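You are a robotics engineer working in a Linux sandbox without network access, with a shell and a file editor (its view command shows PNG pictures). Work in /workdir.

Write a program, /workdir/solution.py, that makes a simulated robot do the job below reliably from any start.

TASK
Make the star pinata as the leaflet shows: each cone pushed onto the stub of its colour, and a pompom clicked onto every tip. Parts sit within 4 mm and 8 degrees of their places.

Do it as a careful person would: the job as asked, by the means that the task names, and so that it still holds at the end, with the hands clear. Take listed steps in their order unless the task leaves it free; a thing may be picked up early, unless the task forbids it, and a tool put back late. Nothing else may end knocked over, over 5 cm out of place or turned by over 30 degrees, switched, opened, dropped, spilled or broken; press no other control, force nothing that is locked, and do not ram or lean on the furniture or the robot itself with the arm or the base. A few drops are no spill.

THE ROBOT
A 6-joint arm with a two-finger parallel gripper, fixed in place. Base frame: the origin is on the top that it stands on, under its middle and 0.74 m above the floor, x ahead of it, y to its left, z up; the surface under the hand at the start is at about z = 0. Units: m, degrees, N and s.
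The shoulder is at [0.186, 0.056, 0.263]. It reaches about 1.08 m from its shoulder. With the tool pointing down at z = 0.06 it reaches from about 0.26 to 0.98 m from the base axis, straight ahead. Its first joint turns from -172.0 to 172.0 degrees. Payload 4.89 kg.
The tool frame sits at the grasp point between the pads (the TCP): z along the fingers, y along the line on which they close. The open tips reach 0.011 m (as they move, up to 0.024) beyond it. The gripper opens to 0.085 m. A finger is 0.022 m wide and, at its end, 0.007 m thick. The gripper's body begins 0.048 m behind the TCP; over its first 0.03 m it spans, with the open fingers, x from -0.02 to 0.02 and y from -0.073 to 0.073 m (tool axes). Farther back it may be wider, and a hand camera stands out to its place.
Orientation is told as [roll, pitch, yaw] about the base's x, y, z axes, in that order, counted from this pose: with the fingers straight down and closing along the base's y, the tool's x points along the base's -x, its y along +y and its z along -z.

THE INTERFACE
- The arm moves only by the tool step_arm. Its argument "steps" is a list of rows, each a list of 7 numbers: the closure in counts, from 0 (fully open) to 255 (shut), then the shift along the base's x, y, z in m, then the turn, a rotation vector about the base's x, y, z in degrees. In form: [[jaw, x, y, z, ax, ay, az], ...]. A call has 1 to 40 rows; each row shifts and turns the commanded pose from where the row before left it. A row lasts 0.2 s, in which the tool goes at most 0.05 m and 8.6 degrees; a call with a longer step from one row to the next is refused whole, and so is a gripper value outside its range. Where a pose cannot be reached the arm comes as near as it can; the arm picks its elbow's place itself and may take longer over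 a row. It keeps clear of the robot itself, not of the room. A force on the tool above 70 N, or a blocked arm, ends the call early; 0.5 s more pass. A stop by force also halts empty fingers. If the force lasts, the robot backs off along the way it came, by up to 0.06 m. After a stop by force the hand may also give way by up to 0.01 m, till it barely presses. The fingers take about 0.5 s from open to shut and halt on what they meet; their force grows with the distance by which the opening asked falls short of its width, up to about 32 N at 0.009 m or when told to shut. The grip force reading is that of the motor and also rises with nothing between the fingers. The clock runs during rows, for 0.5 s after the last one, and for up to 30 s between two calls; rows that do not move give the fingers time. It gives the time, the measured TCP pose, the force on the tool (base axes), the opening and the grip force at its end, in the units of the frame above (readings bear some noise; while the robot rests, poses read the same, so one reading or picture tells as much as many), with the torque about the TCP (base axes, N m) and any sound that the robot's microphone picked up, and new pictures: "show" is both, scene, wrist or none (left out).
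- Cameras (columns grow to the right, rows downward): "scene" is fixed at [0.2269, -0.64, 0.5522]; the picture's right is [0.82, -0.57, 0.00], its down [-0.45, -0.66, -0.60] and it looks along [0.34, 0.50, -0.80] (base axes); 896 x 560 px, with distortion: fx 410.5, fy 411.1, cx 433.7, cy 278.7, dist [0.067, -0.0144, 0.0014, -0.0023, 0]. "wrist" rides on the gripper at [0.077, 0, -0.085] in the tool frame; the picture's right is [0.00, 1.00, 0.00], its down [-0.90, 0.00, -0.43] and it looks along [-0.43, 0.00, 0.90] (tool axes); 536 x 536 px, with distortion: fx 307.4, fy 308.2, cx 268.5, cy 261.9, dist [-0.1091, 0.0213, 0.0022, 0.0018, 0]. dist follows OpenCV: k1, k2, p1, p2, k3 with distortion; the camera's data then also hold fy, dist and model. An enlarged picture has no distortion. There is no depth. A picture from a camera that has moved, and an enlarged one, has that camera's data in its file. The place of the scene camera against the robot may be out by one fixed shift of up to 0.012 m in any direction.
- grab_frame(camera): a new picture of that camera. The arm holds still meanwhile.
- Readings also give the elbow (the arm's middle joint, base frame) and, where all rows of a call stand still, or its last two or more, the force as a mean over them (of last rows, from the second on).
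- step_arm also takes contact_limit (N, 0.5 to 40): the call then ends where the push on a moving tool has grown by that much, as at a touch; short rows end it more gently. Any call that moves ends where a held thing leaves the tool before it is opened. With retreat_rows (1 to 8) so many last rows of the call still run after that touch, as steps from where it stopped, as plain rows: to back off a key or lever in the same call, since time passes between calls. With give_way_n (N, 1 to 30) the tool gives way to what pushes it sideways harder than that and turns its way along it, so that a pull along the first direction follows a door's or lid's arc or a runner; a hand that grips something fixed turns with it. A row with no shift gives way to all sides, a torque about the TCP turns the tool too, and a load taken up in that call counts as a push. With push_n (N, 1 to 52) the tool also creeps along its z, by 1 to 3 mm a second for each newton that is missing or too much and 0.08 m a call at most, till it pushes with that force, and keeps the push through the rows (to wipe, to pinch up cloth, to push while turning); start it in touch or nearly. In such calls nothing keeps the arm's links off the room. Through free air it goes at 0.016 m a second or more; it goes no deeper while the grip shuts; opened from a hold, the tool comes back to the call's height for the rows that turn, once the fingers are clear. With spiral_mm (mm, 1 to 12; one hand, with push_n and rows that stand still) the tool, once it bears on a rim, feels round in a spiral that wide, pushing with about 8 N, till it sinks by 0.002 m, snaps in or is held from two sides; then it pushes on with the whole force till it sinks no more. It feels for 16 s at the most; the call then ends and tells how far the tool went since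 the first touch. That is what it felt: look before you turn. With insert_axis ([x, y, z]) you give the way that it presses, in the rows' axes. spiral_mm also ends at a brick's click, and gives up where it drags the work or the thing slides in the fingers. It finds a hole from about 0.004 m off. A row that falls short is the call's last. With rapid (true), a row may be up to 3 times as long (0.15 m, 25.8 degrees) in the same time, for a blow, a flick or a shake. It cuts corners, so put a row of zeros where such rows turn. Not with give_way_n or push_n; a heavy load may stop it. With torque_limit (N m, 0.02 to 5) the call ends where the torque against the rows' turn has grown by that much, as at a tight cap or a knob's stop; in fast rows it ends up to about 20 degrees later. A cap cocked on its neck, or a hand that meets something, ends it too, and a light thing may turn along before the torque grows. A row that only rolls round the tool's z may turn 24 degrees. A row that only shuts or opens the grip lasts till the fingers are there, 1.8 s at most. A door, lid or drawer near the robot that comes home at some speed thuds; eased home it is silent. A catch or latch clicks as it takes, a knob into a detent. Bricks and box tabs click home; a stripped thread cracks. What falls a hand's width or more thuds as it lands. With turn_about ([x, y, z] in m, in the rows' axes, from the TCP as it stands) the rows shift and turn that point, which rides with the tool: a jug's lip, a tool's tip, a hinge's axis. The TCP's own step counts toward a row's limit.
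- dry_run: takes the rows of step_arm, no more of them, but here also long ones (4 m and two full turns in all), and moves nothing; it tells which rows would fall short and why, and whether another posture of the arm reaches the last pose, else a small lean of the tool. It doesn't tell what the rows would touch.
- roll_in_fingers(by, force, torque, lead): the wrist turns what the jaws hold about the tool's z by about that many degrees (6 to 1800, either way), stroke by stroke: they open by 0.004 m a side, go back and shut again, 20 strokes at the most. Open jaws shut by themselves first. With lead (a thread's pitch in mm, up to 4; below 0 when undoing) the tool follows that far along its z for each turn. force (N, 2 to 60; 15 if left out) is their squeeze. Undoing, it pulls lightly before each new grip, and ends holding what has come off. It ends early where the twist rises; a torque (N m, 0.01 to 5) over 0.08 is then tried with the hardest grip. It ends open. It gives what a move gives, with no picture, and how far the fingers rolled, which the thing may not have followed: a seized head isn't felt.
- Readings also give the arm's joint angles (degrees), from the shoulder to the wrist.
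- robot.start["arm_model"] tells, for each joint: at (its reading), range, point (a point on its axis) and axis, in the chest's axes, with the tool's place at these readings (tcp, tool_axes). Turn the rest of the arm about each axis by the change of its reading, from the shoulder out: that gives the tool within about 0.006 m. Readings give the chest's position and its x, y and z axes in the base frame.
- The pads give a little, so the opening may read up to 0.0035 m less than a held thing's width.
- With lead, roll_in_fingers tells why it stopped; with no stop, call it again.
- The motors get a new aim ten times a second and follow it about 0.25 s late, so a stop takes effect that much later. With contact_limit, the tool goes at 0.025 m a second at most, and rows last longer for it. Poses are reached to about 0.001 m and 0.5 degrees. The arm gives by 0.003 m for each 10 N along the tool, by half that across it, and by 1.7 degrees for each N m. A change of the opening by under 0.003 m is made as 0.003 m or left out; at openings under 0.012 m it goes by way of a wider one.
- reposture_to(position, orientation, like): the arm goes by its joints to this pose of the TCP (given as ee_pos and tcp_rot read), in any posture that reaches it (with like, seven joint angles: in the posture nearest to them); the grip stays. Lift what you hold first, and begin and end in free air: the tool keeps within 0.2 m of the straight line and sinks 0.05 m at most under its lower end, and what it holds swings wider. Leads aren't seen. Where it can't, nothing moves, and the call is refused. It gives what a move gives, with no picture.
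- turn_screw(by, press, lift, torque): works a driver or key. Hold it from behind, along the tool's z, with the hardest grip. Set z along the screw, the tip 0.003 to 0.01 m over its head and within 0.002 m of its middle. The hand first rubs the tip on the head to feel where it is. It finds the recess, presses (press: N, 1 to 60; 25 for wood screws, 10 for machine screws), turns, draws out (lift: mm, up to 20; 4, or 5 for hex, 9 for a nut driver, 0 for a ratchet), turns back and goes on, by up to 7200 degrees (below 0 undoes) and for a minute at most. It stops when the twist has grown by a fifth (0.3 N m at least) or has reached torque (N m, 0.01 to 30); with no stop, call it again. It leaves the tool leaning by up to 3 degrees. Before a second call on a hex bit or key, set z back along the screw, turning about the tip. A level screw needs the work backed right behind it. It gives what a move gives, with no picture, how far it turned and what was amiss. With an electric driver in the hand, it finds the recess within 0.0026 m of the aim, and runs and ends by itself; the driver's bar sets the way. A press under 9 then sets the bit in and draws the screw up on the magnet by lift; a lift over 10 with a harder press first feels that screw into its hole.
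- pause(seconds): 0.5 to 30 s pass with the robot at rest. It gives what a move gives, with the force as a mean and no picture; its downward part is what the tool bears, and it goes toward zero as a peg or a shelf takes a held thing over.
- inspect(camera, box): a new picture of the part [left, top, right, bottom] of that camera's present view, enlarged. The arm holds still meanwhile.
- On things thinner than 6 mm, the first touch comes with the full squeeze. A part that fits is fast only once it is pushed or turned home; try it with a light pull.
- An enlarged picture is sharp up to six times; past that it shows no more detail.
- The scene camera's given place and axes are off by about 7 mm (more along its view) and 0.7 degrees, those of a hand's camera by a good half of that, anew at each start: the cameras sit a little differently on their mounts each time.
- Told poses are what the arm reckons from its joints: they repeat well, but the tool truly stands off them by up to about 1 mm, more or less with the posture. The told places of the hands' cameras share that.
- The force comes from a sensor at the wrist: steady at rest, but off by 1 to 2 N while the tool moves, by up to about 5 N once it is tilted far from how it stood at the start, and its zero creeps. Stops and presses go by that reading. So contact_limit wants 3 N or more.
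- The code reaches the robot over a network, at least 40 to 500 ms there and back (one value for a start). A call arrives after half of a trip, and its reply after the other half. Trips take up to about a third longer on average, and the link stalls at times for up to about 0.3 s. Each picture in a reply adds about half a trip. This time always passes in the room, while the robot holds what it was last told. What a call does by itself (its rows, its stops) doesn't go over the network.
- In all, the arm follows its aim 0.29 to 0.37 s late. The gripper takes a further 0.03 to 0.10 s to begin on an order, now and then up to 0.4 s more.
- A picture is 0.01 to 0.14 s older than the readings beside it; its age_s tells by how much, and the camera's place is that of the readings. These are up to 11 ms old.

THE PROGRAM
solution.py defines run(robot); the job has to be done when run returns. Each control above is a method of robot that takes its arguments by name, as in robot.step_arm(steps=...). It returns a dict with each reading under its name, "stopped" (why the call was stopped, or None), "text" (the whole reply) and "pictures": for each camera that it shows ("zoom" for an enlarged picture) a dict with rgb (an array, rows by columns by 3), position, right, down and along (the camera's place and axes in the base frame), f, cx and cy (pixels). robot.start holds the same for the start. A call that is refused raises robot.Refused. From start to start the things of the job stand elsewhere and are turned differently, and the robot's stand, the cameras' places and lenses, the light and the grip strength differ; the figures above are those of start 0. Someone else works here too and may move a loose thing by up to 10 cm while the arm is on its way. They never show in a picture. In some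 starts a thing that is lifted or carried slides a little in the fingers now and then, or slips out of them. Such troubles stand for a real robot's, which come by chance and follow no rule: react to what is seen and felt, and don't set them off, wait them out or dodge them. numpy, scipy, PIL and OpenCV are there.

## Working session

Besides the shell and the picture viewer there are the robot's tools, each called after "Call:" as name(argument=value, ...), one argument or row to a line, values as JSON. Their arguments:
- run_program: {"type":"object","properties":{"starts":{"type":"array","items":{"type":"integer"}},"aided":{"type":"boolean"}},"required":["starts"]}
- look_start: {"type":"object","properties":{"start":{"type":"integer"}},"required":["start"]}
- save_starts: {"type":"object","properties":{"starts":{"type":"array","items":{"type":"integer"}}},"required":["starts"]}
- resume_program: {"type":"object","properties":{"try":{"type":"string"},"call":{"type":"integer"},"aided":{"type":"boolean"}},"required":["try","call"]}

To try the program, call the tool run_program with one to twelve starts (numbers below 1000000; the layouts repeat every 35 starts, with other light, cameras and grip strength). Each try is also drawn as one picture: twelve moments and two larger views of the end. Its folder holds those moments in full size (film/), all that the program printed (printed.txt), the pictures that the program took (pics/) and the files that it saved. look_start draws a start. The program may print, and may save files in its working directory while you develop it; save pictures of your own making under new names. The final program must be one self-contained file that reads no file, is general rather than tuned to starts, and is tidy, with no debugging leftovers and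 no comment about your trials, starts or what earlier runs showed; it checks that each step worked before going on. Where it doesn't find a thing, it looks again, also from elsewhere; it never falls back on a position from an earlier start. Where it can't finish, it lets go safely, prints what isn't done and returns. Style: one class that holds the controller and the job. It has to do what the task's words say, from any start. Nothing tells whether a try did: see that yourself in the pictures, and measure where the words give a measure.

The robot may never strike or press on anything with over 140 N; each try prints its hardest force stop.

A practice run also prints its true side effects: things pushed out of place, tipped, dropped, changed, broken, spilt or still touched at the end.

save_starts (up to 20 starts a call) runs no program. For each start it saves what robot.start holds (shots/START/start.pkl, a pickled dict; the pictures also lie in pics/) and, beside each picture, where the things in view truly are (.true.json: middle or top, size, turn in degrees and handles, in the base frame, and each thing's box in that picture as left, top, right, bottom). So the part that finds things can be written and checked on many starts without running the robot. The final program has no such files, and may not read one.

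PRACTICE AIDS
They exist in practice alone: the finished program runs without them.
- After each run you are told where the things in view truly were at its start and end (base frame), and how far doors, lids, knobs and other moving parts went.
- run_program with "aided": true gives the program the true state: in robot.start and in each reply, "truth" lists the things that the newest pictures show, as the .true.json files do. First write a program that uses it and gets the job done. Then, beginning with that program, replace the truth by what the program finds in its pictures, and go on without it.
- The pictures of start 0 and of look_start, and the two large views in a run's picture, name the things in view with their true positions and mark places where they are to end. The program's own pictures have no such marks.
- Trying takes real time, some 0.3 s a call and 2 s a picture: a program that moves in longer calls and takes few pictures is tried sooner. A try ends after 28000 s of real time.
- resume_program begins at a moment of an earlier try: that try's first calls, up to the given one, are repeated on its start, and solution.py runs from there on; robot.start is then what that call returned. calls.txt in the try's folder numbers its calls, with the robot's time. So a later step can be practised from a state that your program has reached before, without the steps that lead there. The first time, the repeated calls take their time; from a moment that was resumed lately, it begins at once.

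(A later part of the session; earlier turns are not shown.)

View /workdir/tmp/m0.png

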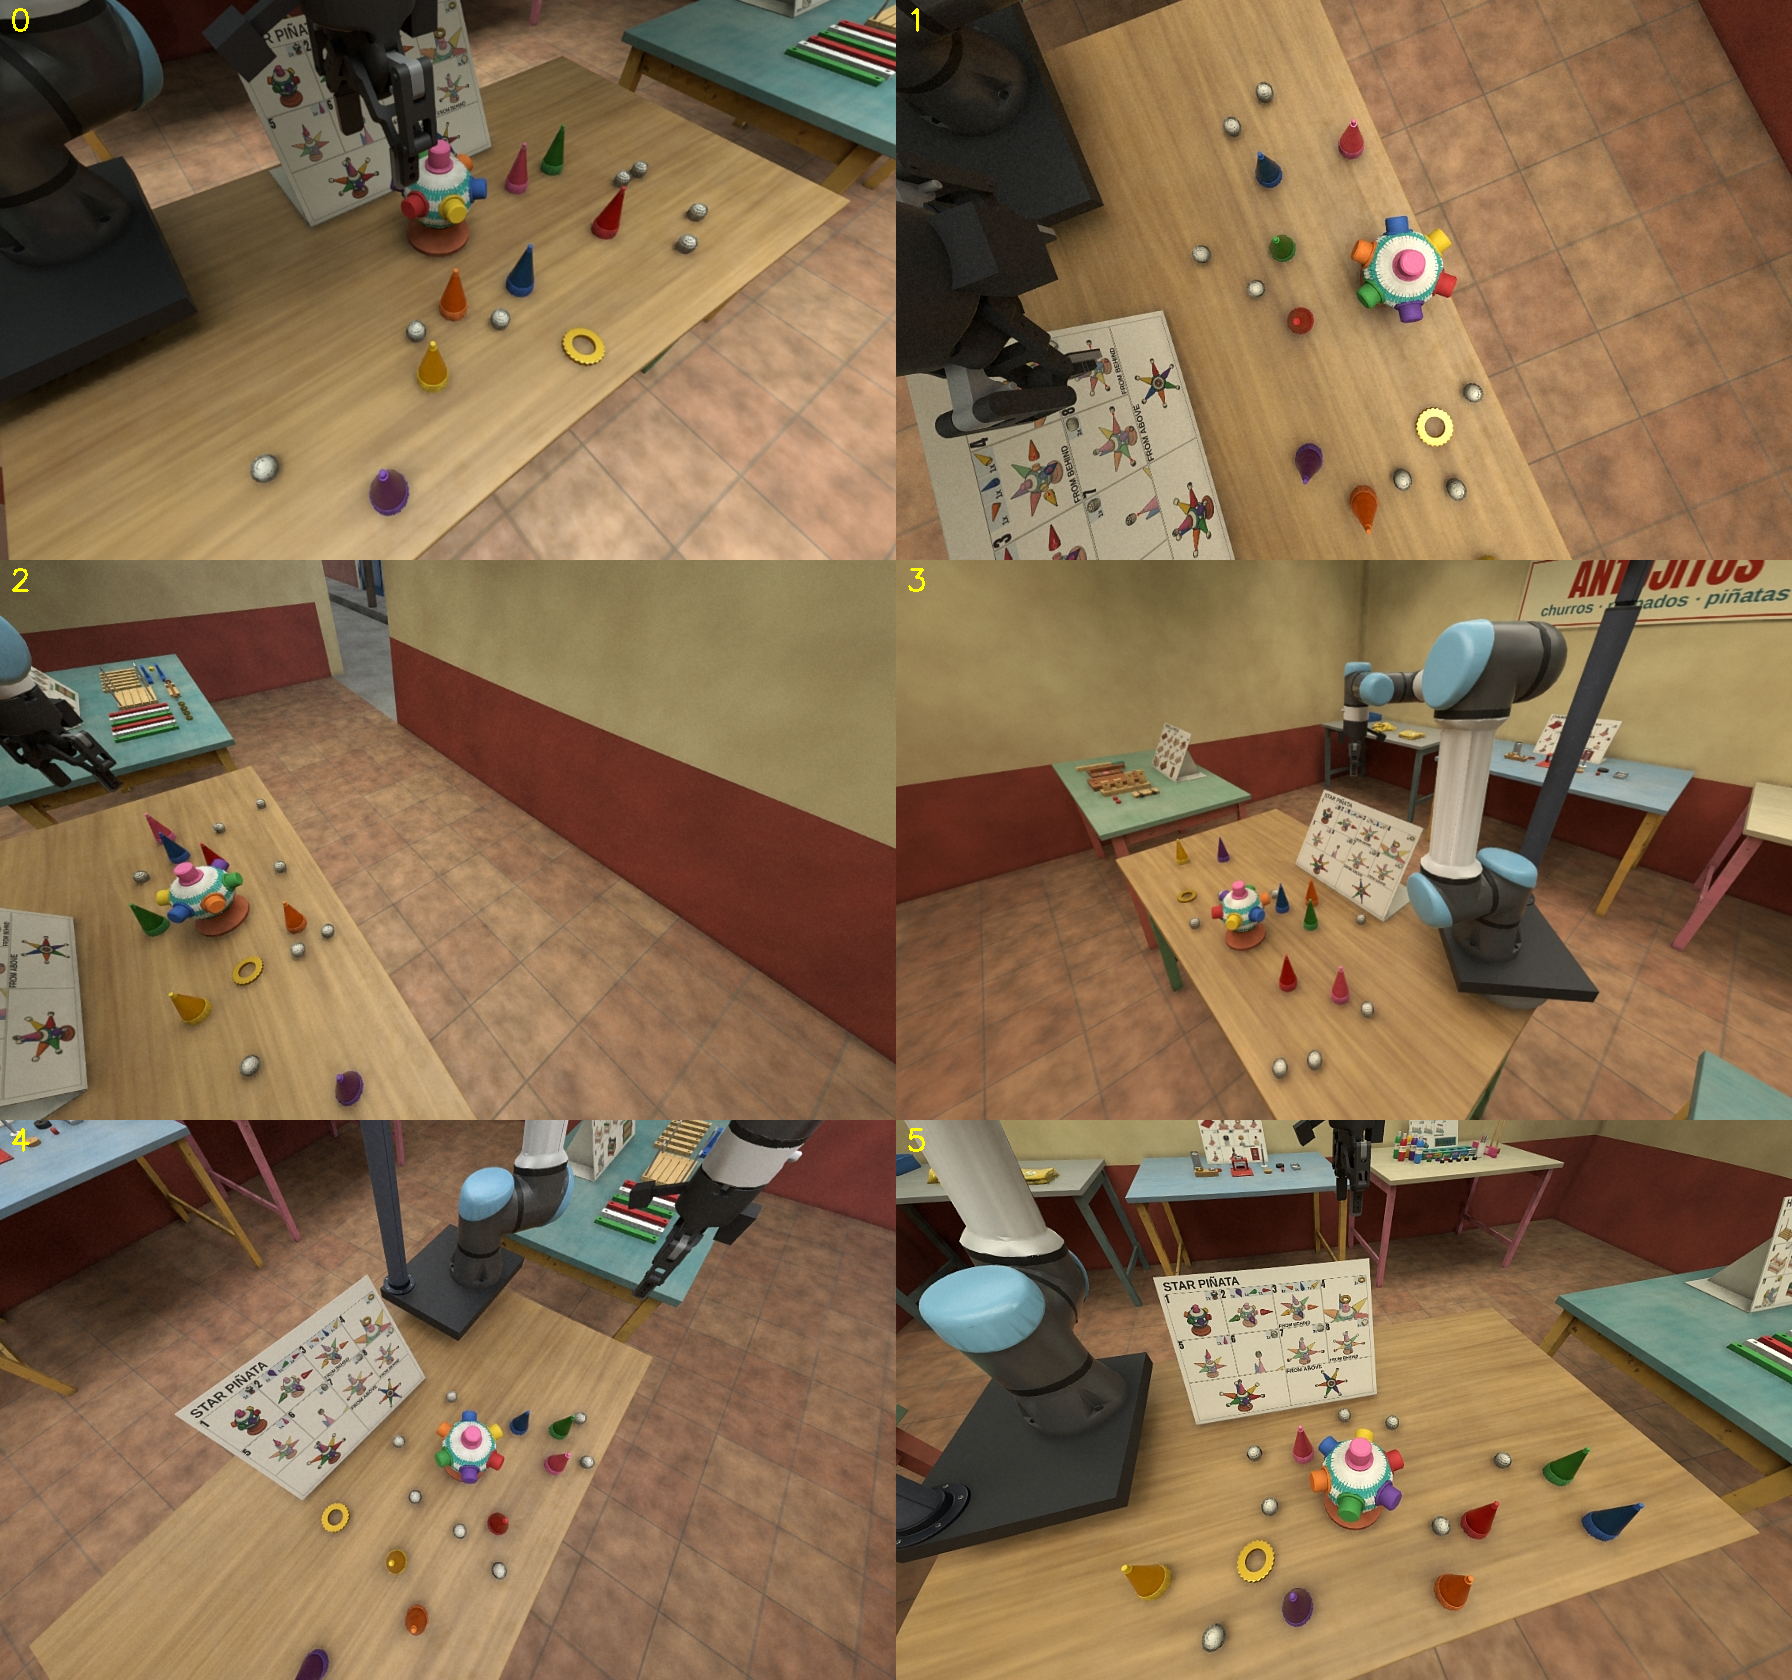

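View /workdir/tmp/m6.png

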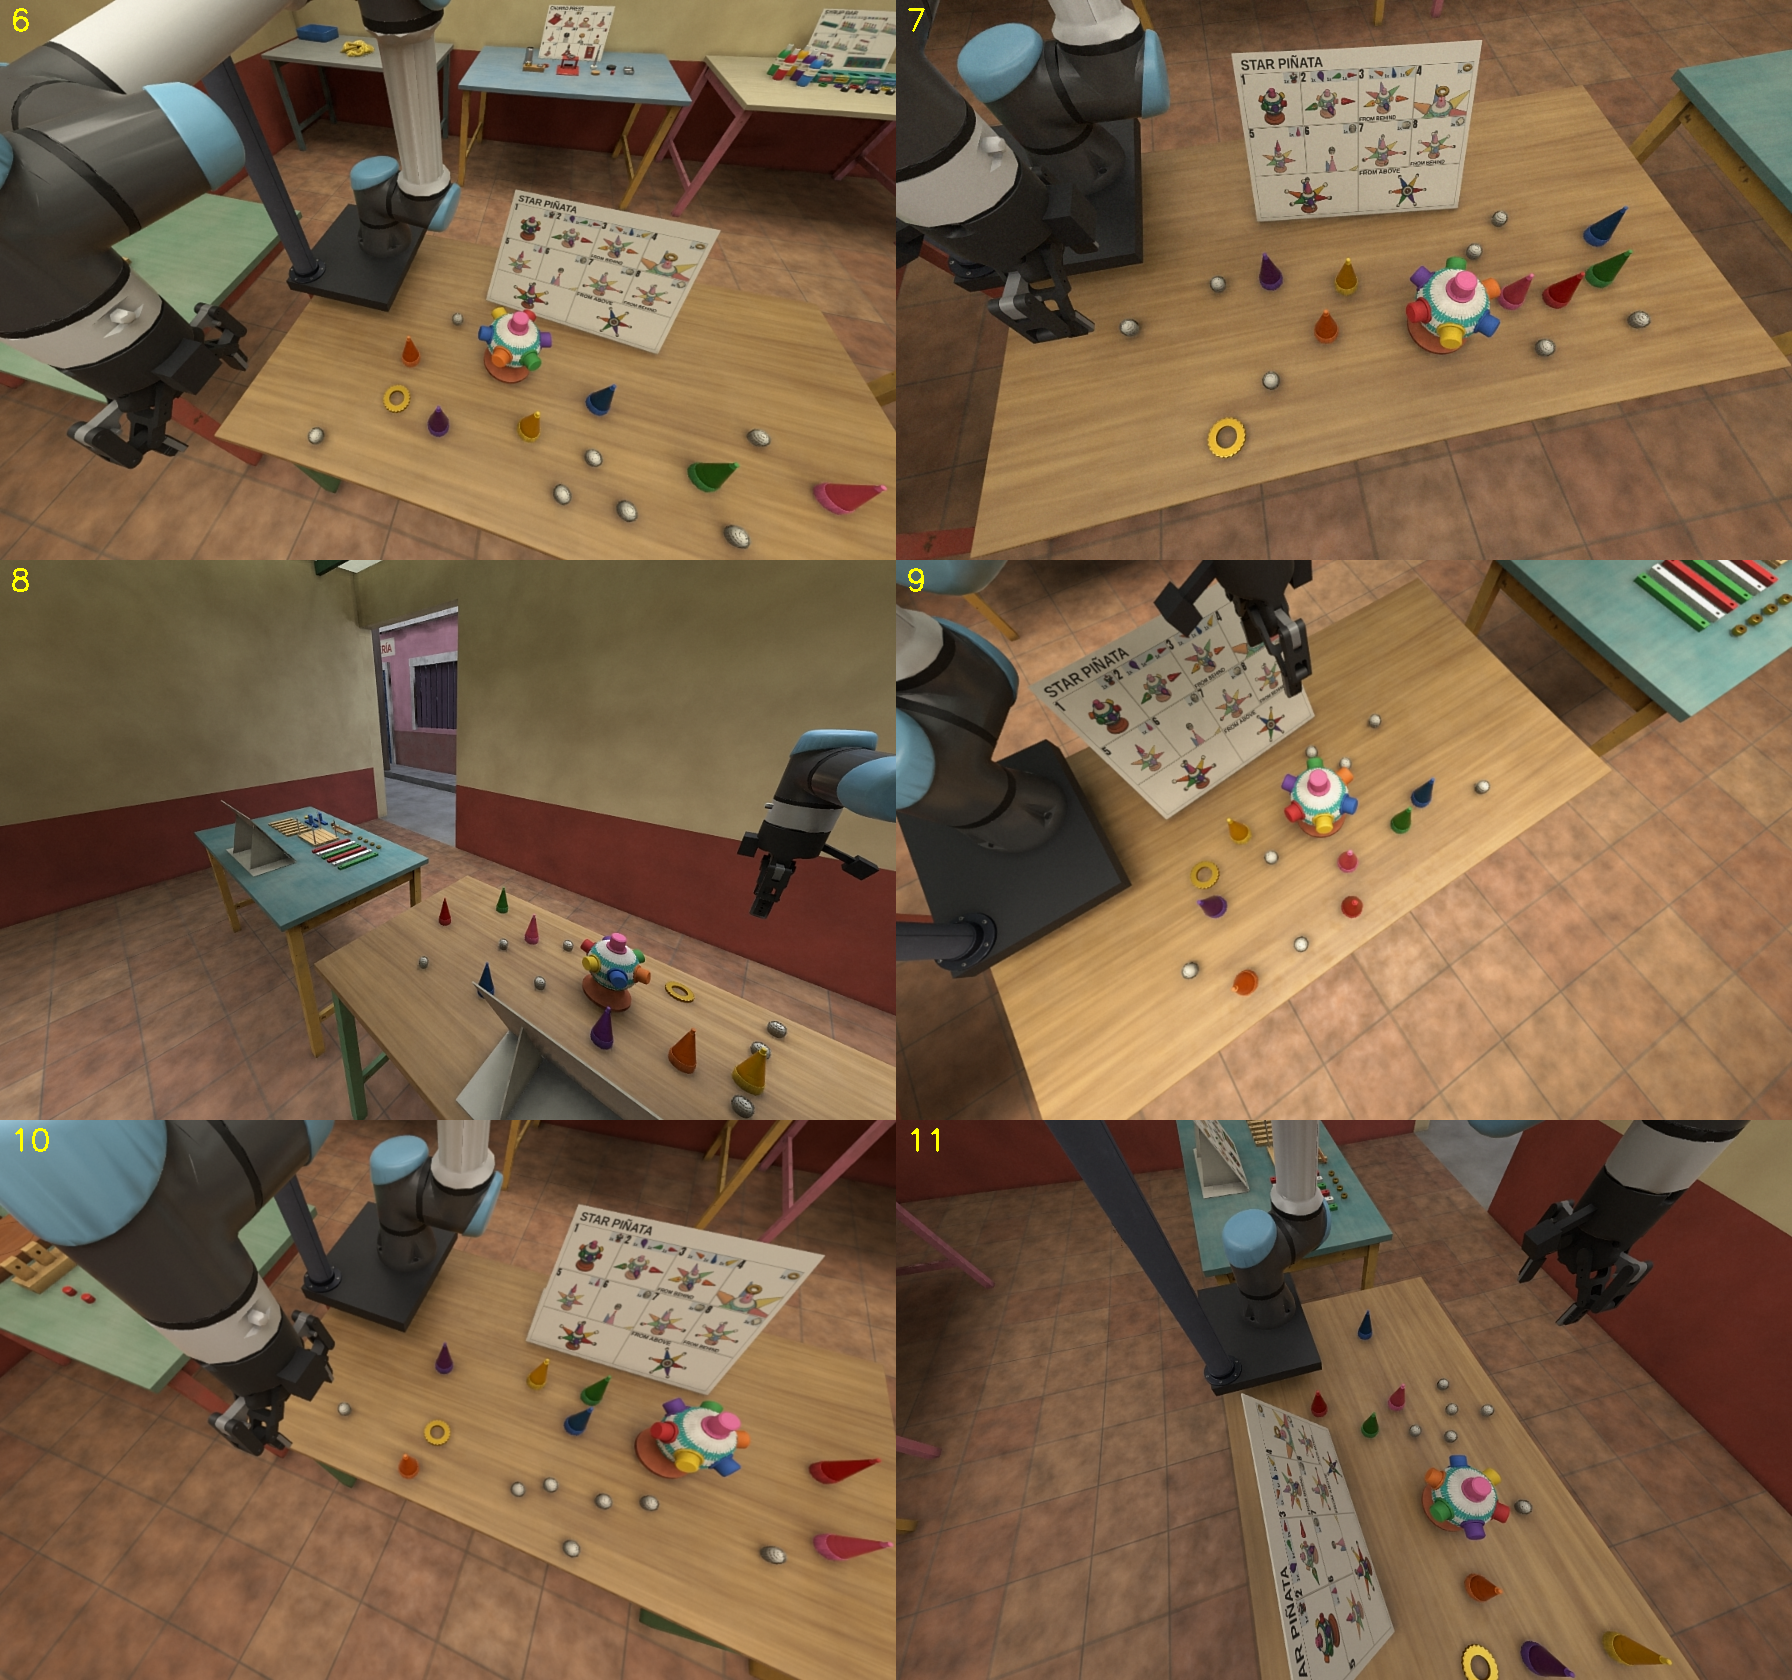

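View /workdir/tmp/m12.png

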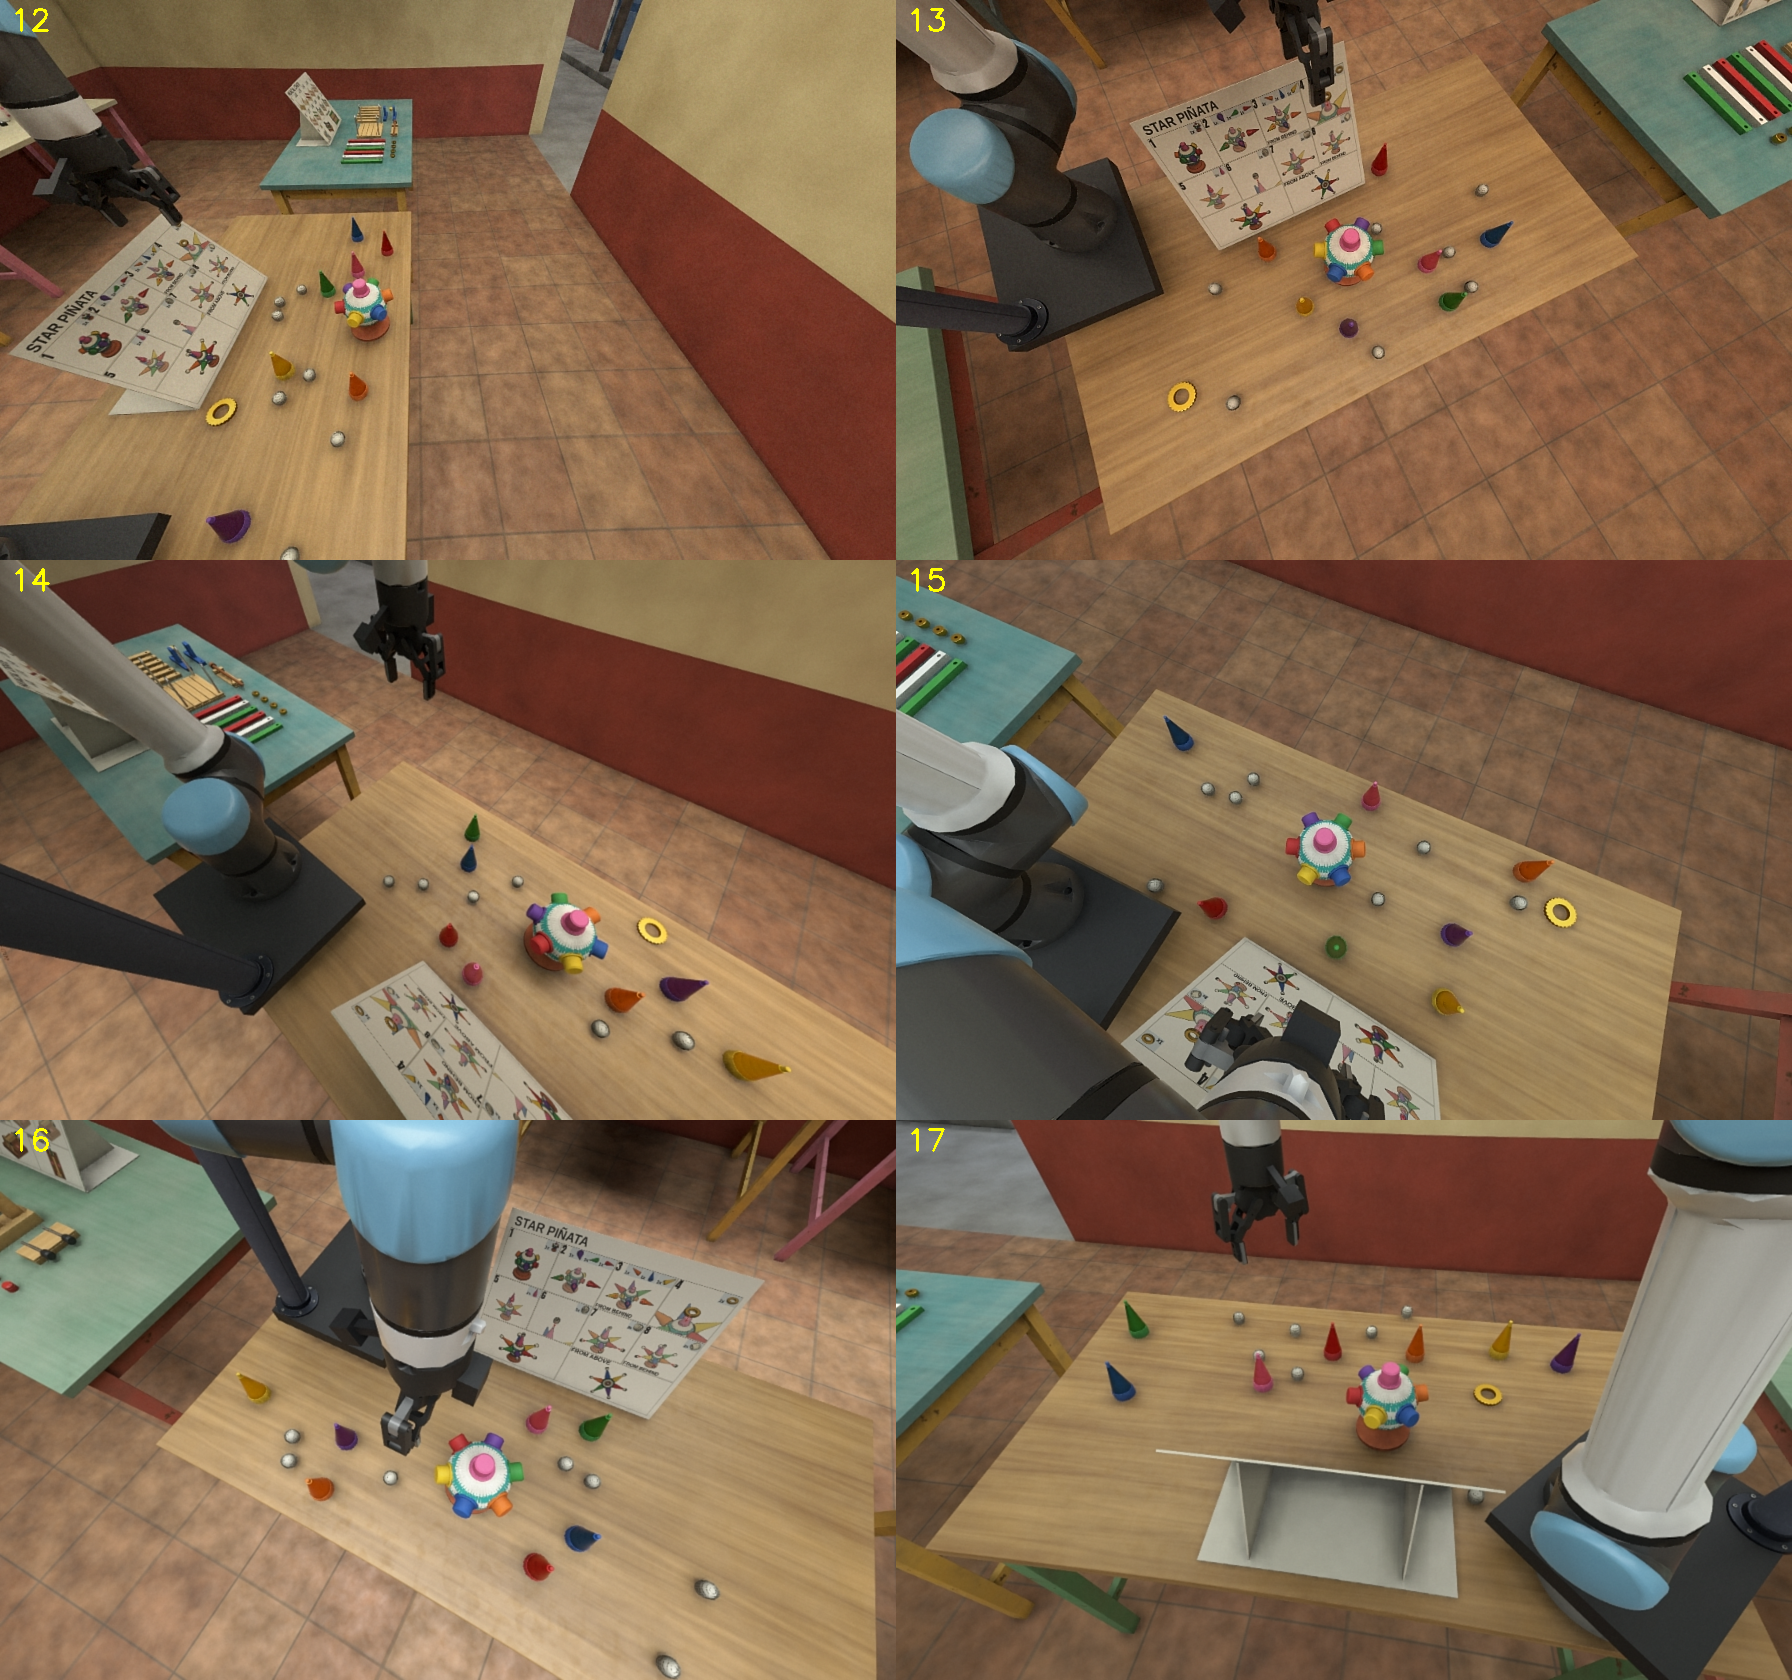

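View /workdir/tmp/m18.png

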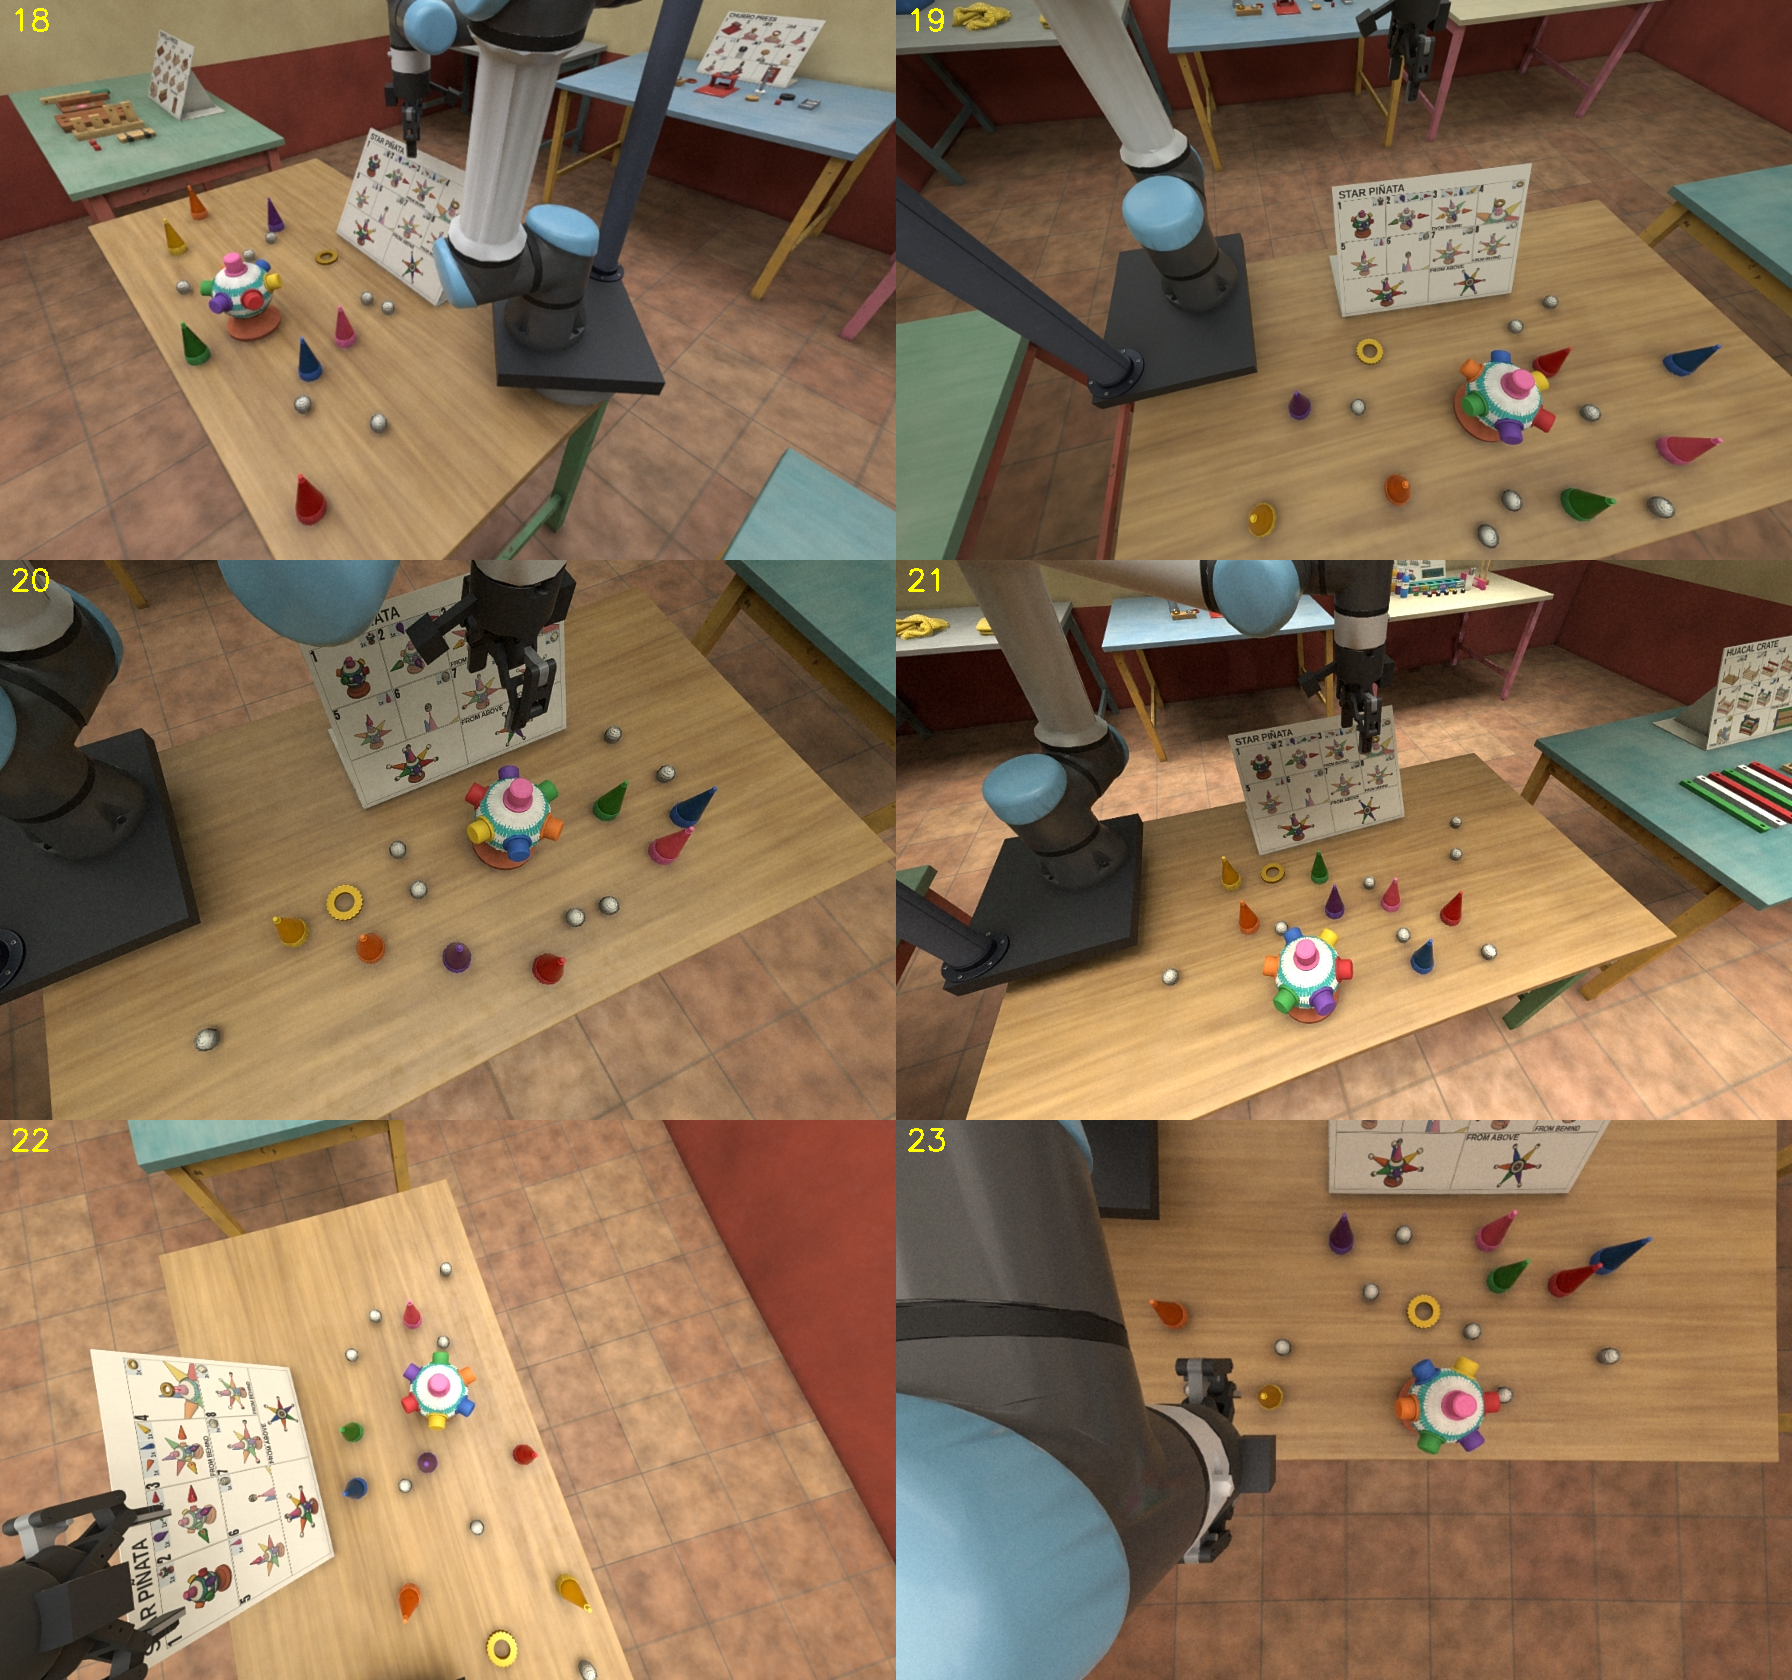

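```bash
cd /workdir; cat > solution.py <<'E'
import numpy as np, cv2
def run(robot):
    boxes={'l1':[335,60,465,130],'l2':[455,55,590,130],'l3':[345,115,470,180],'l4':[455,115,580,180],'l5':[350,160,575,225],'ball':[495,240,625,360],'cone':[340,240,480,350],'ros':[295,360,400,465],'all':[330,35,595,225]}
    for k,b in boxes.items():
        r=robot.inspect(camera='scene',box=b)
        p=r['pictures']['zoom']
        print(k,{a:(v if a!='rgb' else v.shape) for a,v in p.items()}, r['text'])
        cv2.imwrite(f'z_{k}.png',p['rgb'][:,:,::-1])
E
```

```text
(no output)
```

Call:
run_program(
  starts=[7],
  aided=true,
)

```text
start 7: the program ran to its end; ended at 2 s after 9 calls; force stops 0; side effects: none; picture: runs/003_start7/film.png
truly, at the start (base frame, m): pinata ball middle [0.644, -0.414, 0.092], turned -173.0 degrees; red cone middle [0.874, -0.407, 0.05], turned 58.0 degrees; yellow cone middle [0.5, -0.3, 0.05], turned -96.0 degrees; blue cone middle [1.011, -0.299, 0.05], turned 137.0 degrees; orange cone middle [0.444, -0.386, 0.05], turned 40.0 degrees; green cone middle [0.971, -0.383, 0.05], turned 23.0 degrees; purple cone middle [0.362, -0.261, 0.05], turned -22.0 degrees; pink cone middle [0.792, -0.392, 0.05], turned 78.0 degrees; gold rosette middle [0.254, -0.525, 0.005], turned -141.0 degrees; white pompom middle [0.264, -0.254, 0.013], turned -126.0 degrees; white pompom middle [0.335, -0.454, 0.013], turned 105.0 degrees; white pompom middle [0.107, -0.308, 0.013], turned 2.0 degrees; white pompom middle [0.761, -0.286, 0.013], turned -64.0 degrees; white pompom middle [0.808, -0.494, 0.013], turned 60.0 degrees; white pompom middle [0.99, -0.479, 0.013], turned -31.0 degrees; white pompom middle [0.839, -0.223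, 0.013], turned 51.0 degrees
truly, at the end (base frame, m): pinata ball middle [0.644, -0.414, 0.092], turned -173.0 degrees; red cone middle [0.874, -0.407, 0.05], turned 58.0 degrees; yellow cone middle [0.5, -0.3, 0.05], turned -96.0 degrees; blue cone middle [1.011, -0.299, 0.05], turned 137.0 degrees; orange cone middle [0.444, -0.386, 0.05], turned 40.0 degrees; green cone middle [0.971, -0.383, 0.05], turned 23.0 degrees; purple cone middle [0.362, -0.261, 0.05], turned -22.0 degrees; pink cone middle [0.792, -0.392, 0.05], turned 78.0 degrees; gold rosette middle [0.254, -0.525, 0.005], turned -141.0 degrees; white pompom middle [0.264, -0.254, 0.013], turned -126.0 degrees; white pompom middle [0.335, -0.454, 0.013], turned 105.0 degrees; white pompom middle [0.107, -0.308, 0.013], turned 2.0 degrees; white pompom middle [0.761, -0.286, 0.013], turned -64.0 degrees; white pompom middle [0.808, -0.494, 0.013], turned 60.0 degrees; white pompom middle [0.99, -0.479, 0.013], turned -31.0 degrees; white pompom middle [0.839, -0.223, 0.013], turned 51.0 degrees
 cy of its own
l2 {'position': array([ 0.4019, -0.6411,  0.7103]), 'right': array([ 0.9773, -0.2117,  0.    ]), 'down': array([-0.1886, -0.8709, -0.4539]), 'along': array([ 0.0961,  0.4436, -0.8911]), 'f': 2787.1, 'cx': -143.2, 'cy': 1515.3, 'age_s': 0.064, 'rgb': (563, 896, 3)} 6.73 times; it has an f, cx and cy of its own
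l3 {'position': array([ 0.4019, -0.6411,  0.7103]), 'right': array([ 0.9773, -0.2117,  0.    ]), 'down': array([-0.1886, -0.8709, -0.4539]), 'along': array([ 0.0961,  0.4436, -0.8911]), 'f': 2986.5, 'cx': 634.5, 'cy': 1219.6, 'age_s': 0.065, 'rgb': (563, 896, 3)} 7.21 times; it has an f, cx and cy of its own
l4 {'position': array([ 0.4019, -0.6411,  0.7103]), 'right': array([ 0.9773, -0.2117,  0.    ]), 'down': array([-0.1886, -0.8709, -0.4539]), 'along': array([ 0.0961,  0.4436, -0.8911]), 'f': 2996.0, 'cx': -153.9, 'cy': 1221.7, 'age_s': 0.076, 'rgb': (563, 896, 3)} 7.23 times; it has an f, cx and cy of its own
l5 {'position': array([ 0.4019, -0.6411,  0.7103]), 'right': array([ 0.9773, -0.2117,  0.    ]), 'down': array([-0.1886, -0.8709, -0.4539]), 'along': array([ 0.0961,  0.4436, -0.8911]), 'f': 1657.8, 'cx': 333.4, 'cy': 624.5, 'age_s': 0.066, 'rgb': (563, 896, 3)} 4.00 times; it has an f, cx and cy of its own
ball {'position': array([ 0.4019, -0.6411,  0.7103]), 'right': array([ 0.9773, -0.2117,  0.    ]), 'down': array([-0.1886, -0.8709, -0.4539]), 'along': array([ 0.0961,  0.4436, -0.8911]), 'f': 1952.0, 'cx': -142.4, 'cy': 182.1, 'age_s': 0.057, 'rgb': (563, 896, 3)} 4.71 times; it has an f, cx and cy of its own
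cone {'position': array([ 0.4019, -0.6411,  0.7103]), 'right': array([ 0.9773, -0.2117,  0.    ]), 'down': array([-0.1886, -0.8709, -0.4539]), 'along': array([ 0.0961,  0.4436, -0.8911]), 'f': 2127.1, 'cx': 568.3, 'cy': 198.4, 'age_s': 0.114, 'rgb': (563, 896, 3)} 5.14 times; it has an f, cx and cy of its own
ros {'position': array([ 0.4019, -0.6411,  0.7103]), 'right': array([ 0.9773, -0.2117,  0.    ]), 'down': array([-0.1886, -0.8709, -0.4539]), 'along': array([ 0.0961,  0.4436, -0.8911]), 'f': 2263.0, 'cx': 912.5, 'cy': -438.4, 'age_s': 0.105, 'rgb': (563, 896, 3)} 5.46 times; it has an f, cx and cy of its own
all {'position': array([ 0.4019, -0.6411,  0.7103]), 'right': array([ 0.9773, -0.2117,  0.    ]), 'down': array([-0.1886, -0.8709, -0.4539]), 'along': array([ 0.0961,  0.4436, -0.8911]), 'f': 1255.2, 'cx': 361.4, 'cy': 724.5, 'age_s': 0.085, 'rgb': (563, 896, 3)} 3.03 times; it has an f, cx and cy of its own
```

```bash
cd /workdir; ls -R runs/003_start7 | head -50; cd runs/003_start7; python3 -c "
import cv2,numpy as np
r=lambda k:cv2.imread(f'z_{k}.png')
cv2.imwrite('/workdir/tmp/a.png',np.vstack([np.hstack([r('l1'),r('l2')]),np.hstack([r('l3'),r('l4')])]))
cv2.imwrite('/workdir/tmp/b.png',np.vstack([np.hstack([r('l5'),r('ball')]),np.hstack([r('cone'),r('ros')])]))
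"
```

```text
runs/003_start7:
calls.txt
film
film.png
pics
printed.txt
solution.py
z_all.png
z_ball.png
z_cone.png
z_l1.png
z_l2.png
z_l3.png
z_l4.png
z_l5.png
z_ros.png

runs/003_start7/film:
00_0s.png
01_0s.png
02_0s.png
03_0s.png
04_0s.png
05_0s.png
06_2s.png
07_2s.png
08_2s.png
09_2s.png
10_2s.png
11_2s.png

runs/003_start7/pics:
000_scene.json
000_scene.png
000_wrist.json
000_wrist.png
001_zoom.json
001_zoom.png
002_zoom.json
002_zoom.png
003_zoom.json
003_zoom.png
004_zoom.json
004_zoom.png
005_zoom.json
005_zoom.png
006_zoom.json
006_zoom.png
007_zoom.json
007_zoom.png
```

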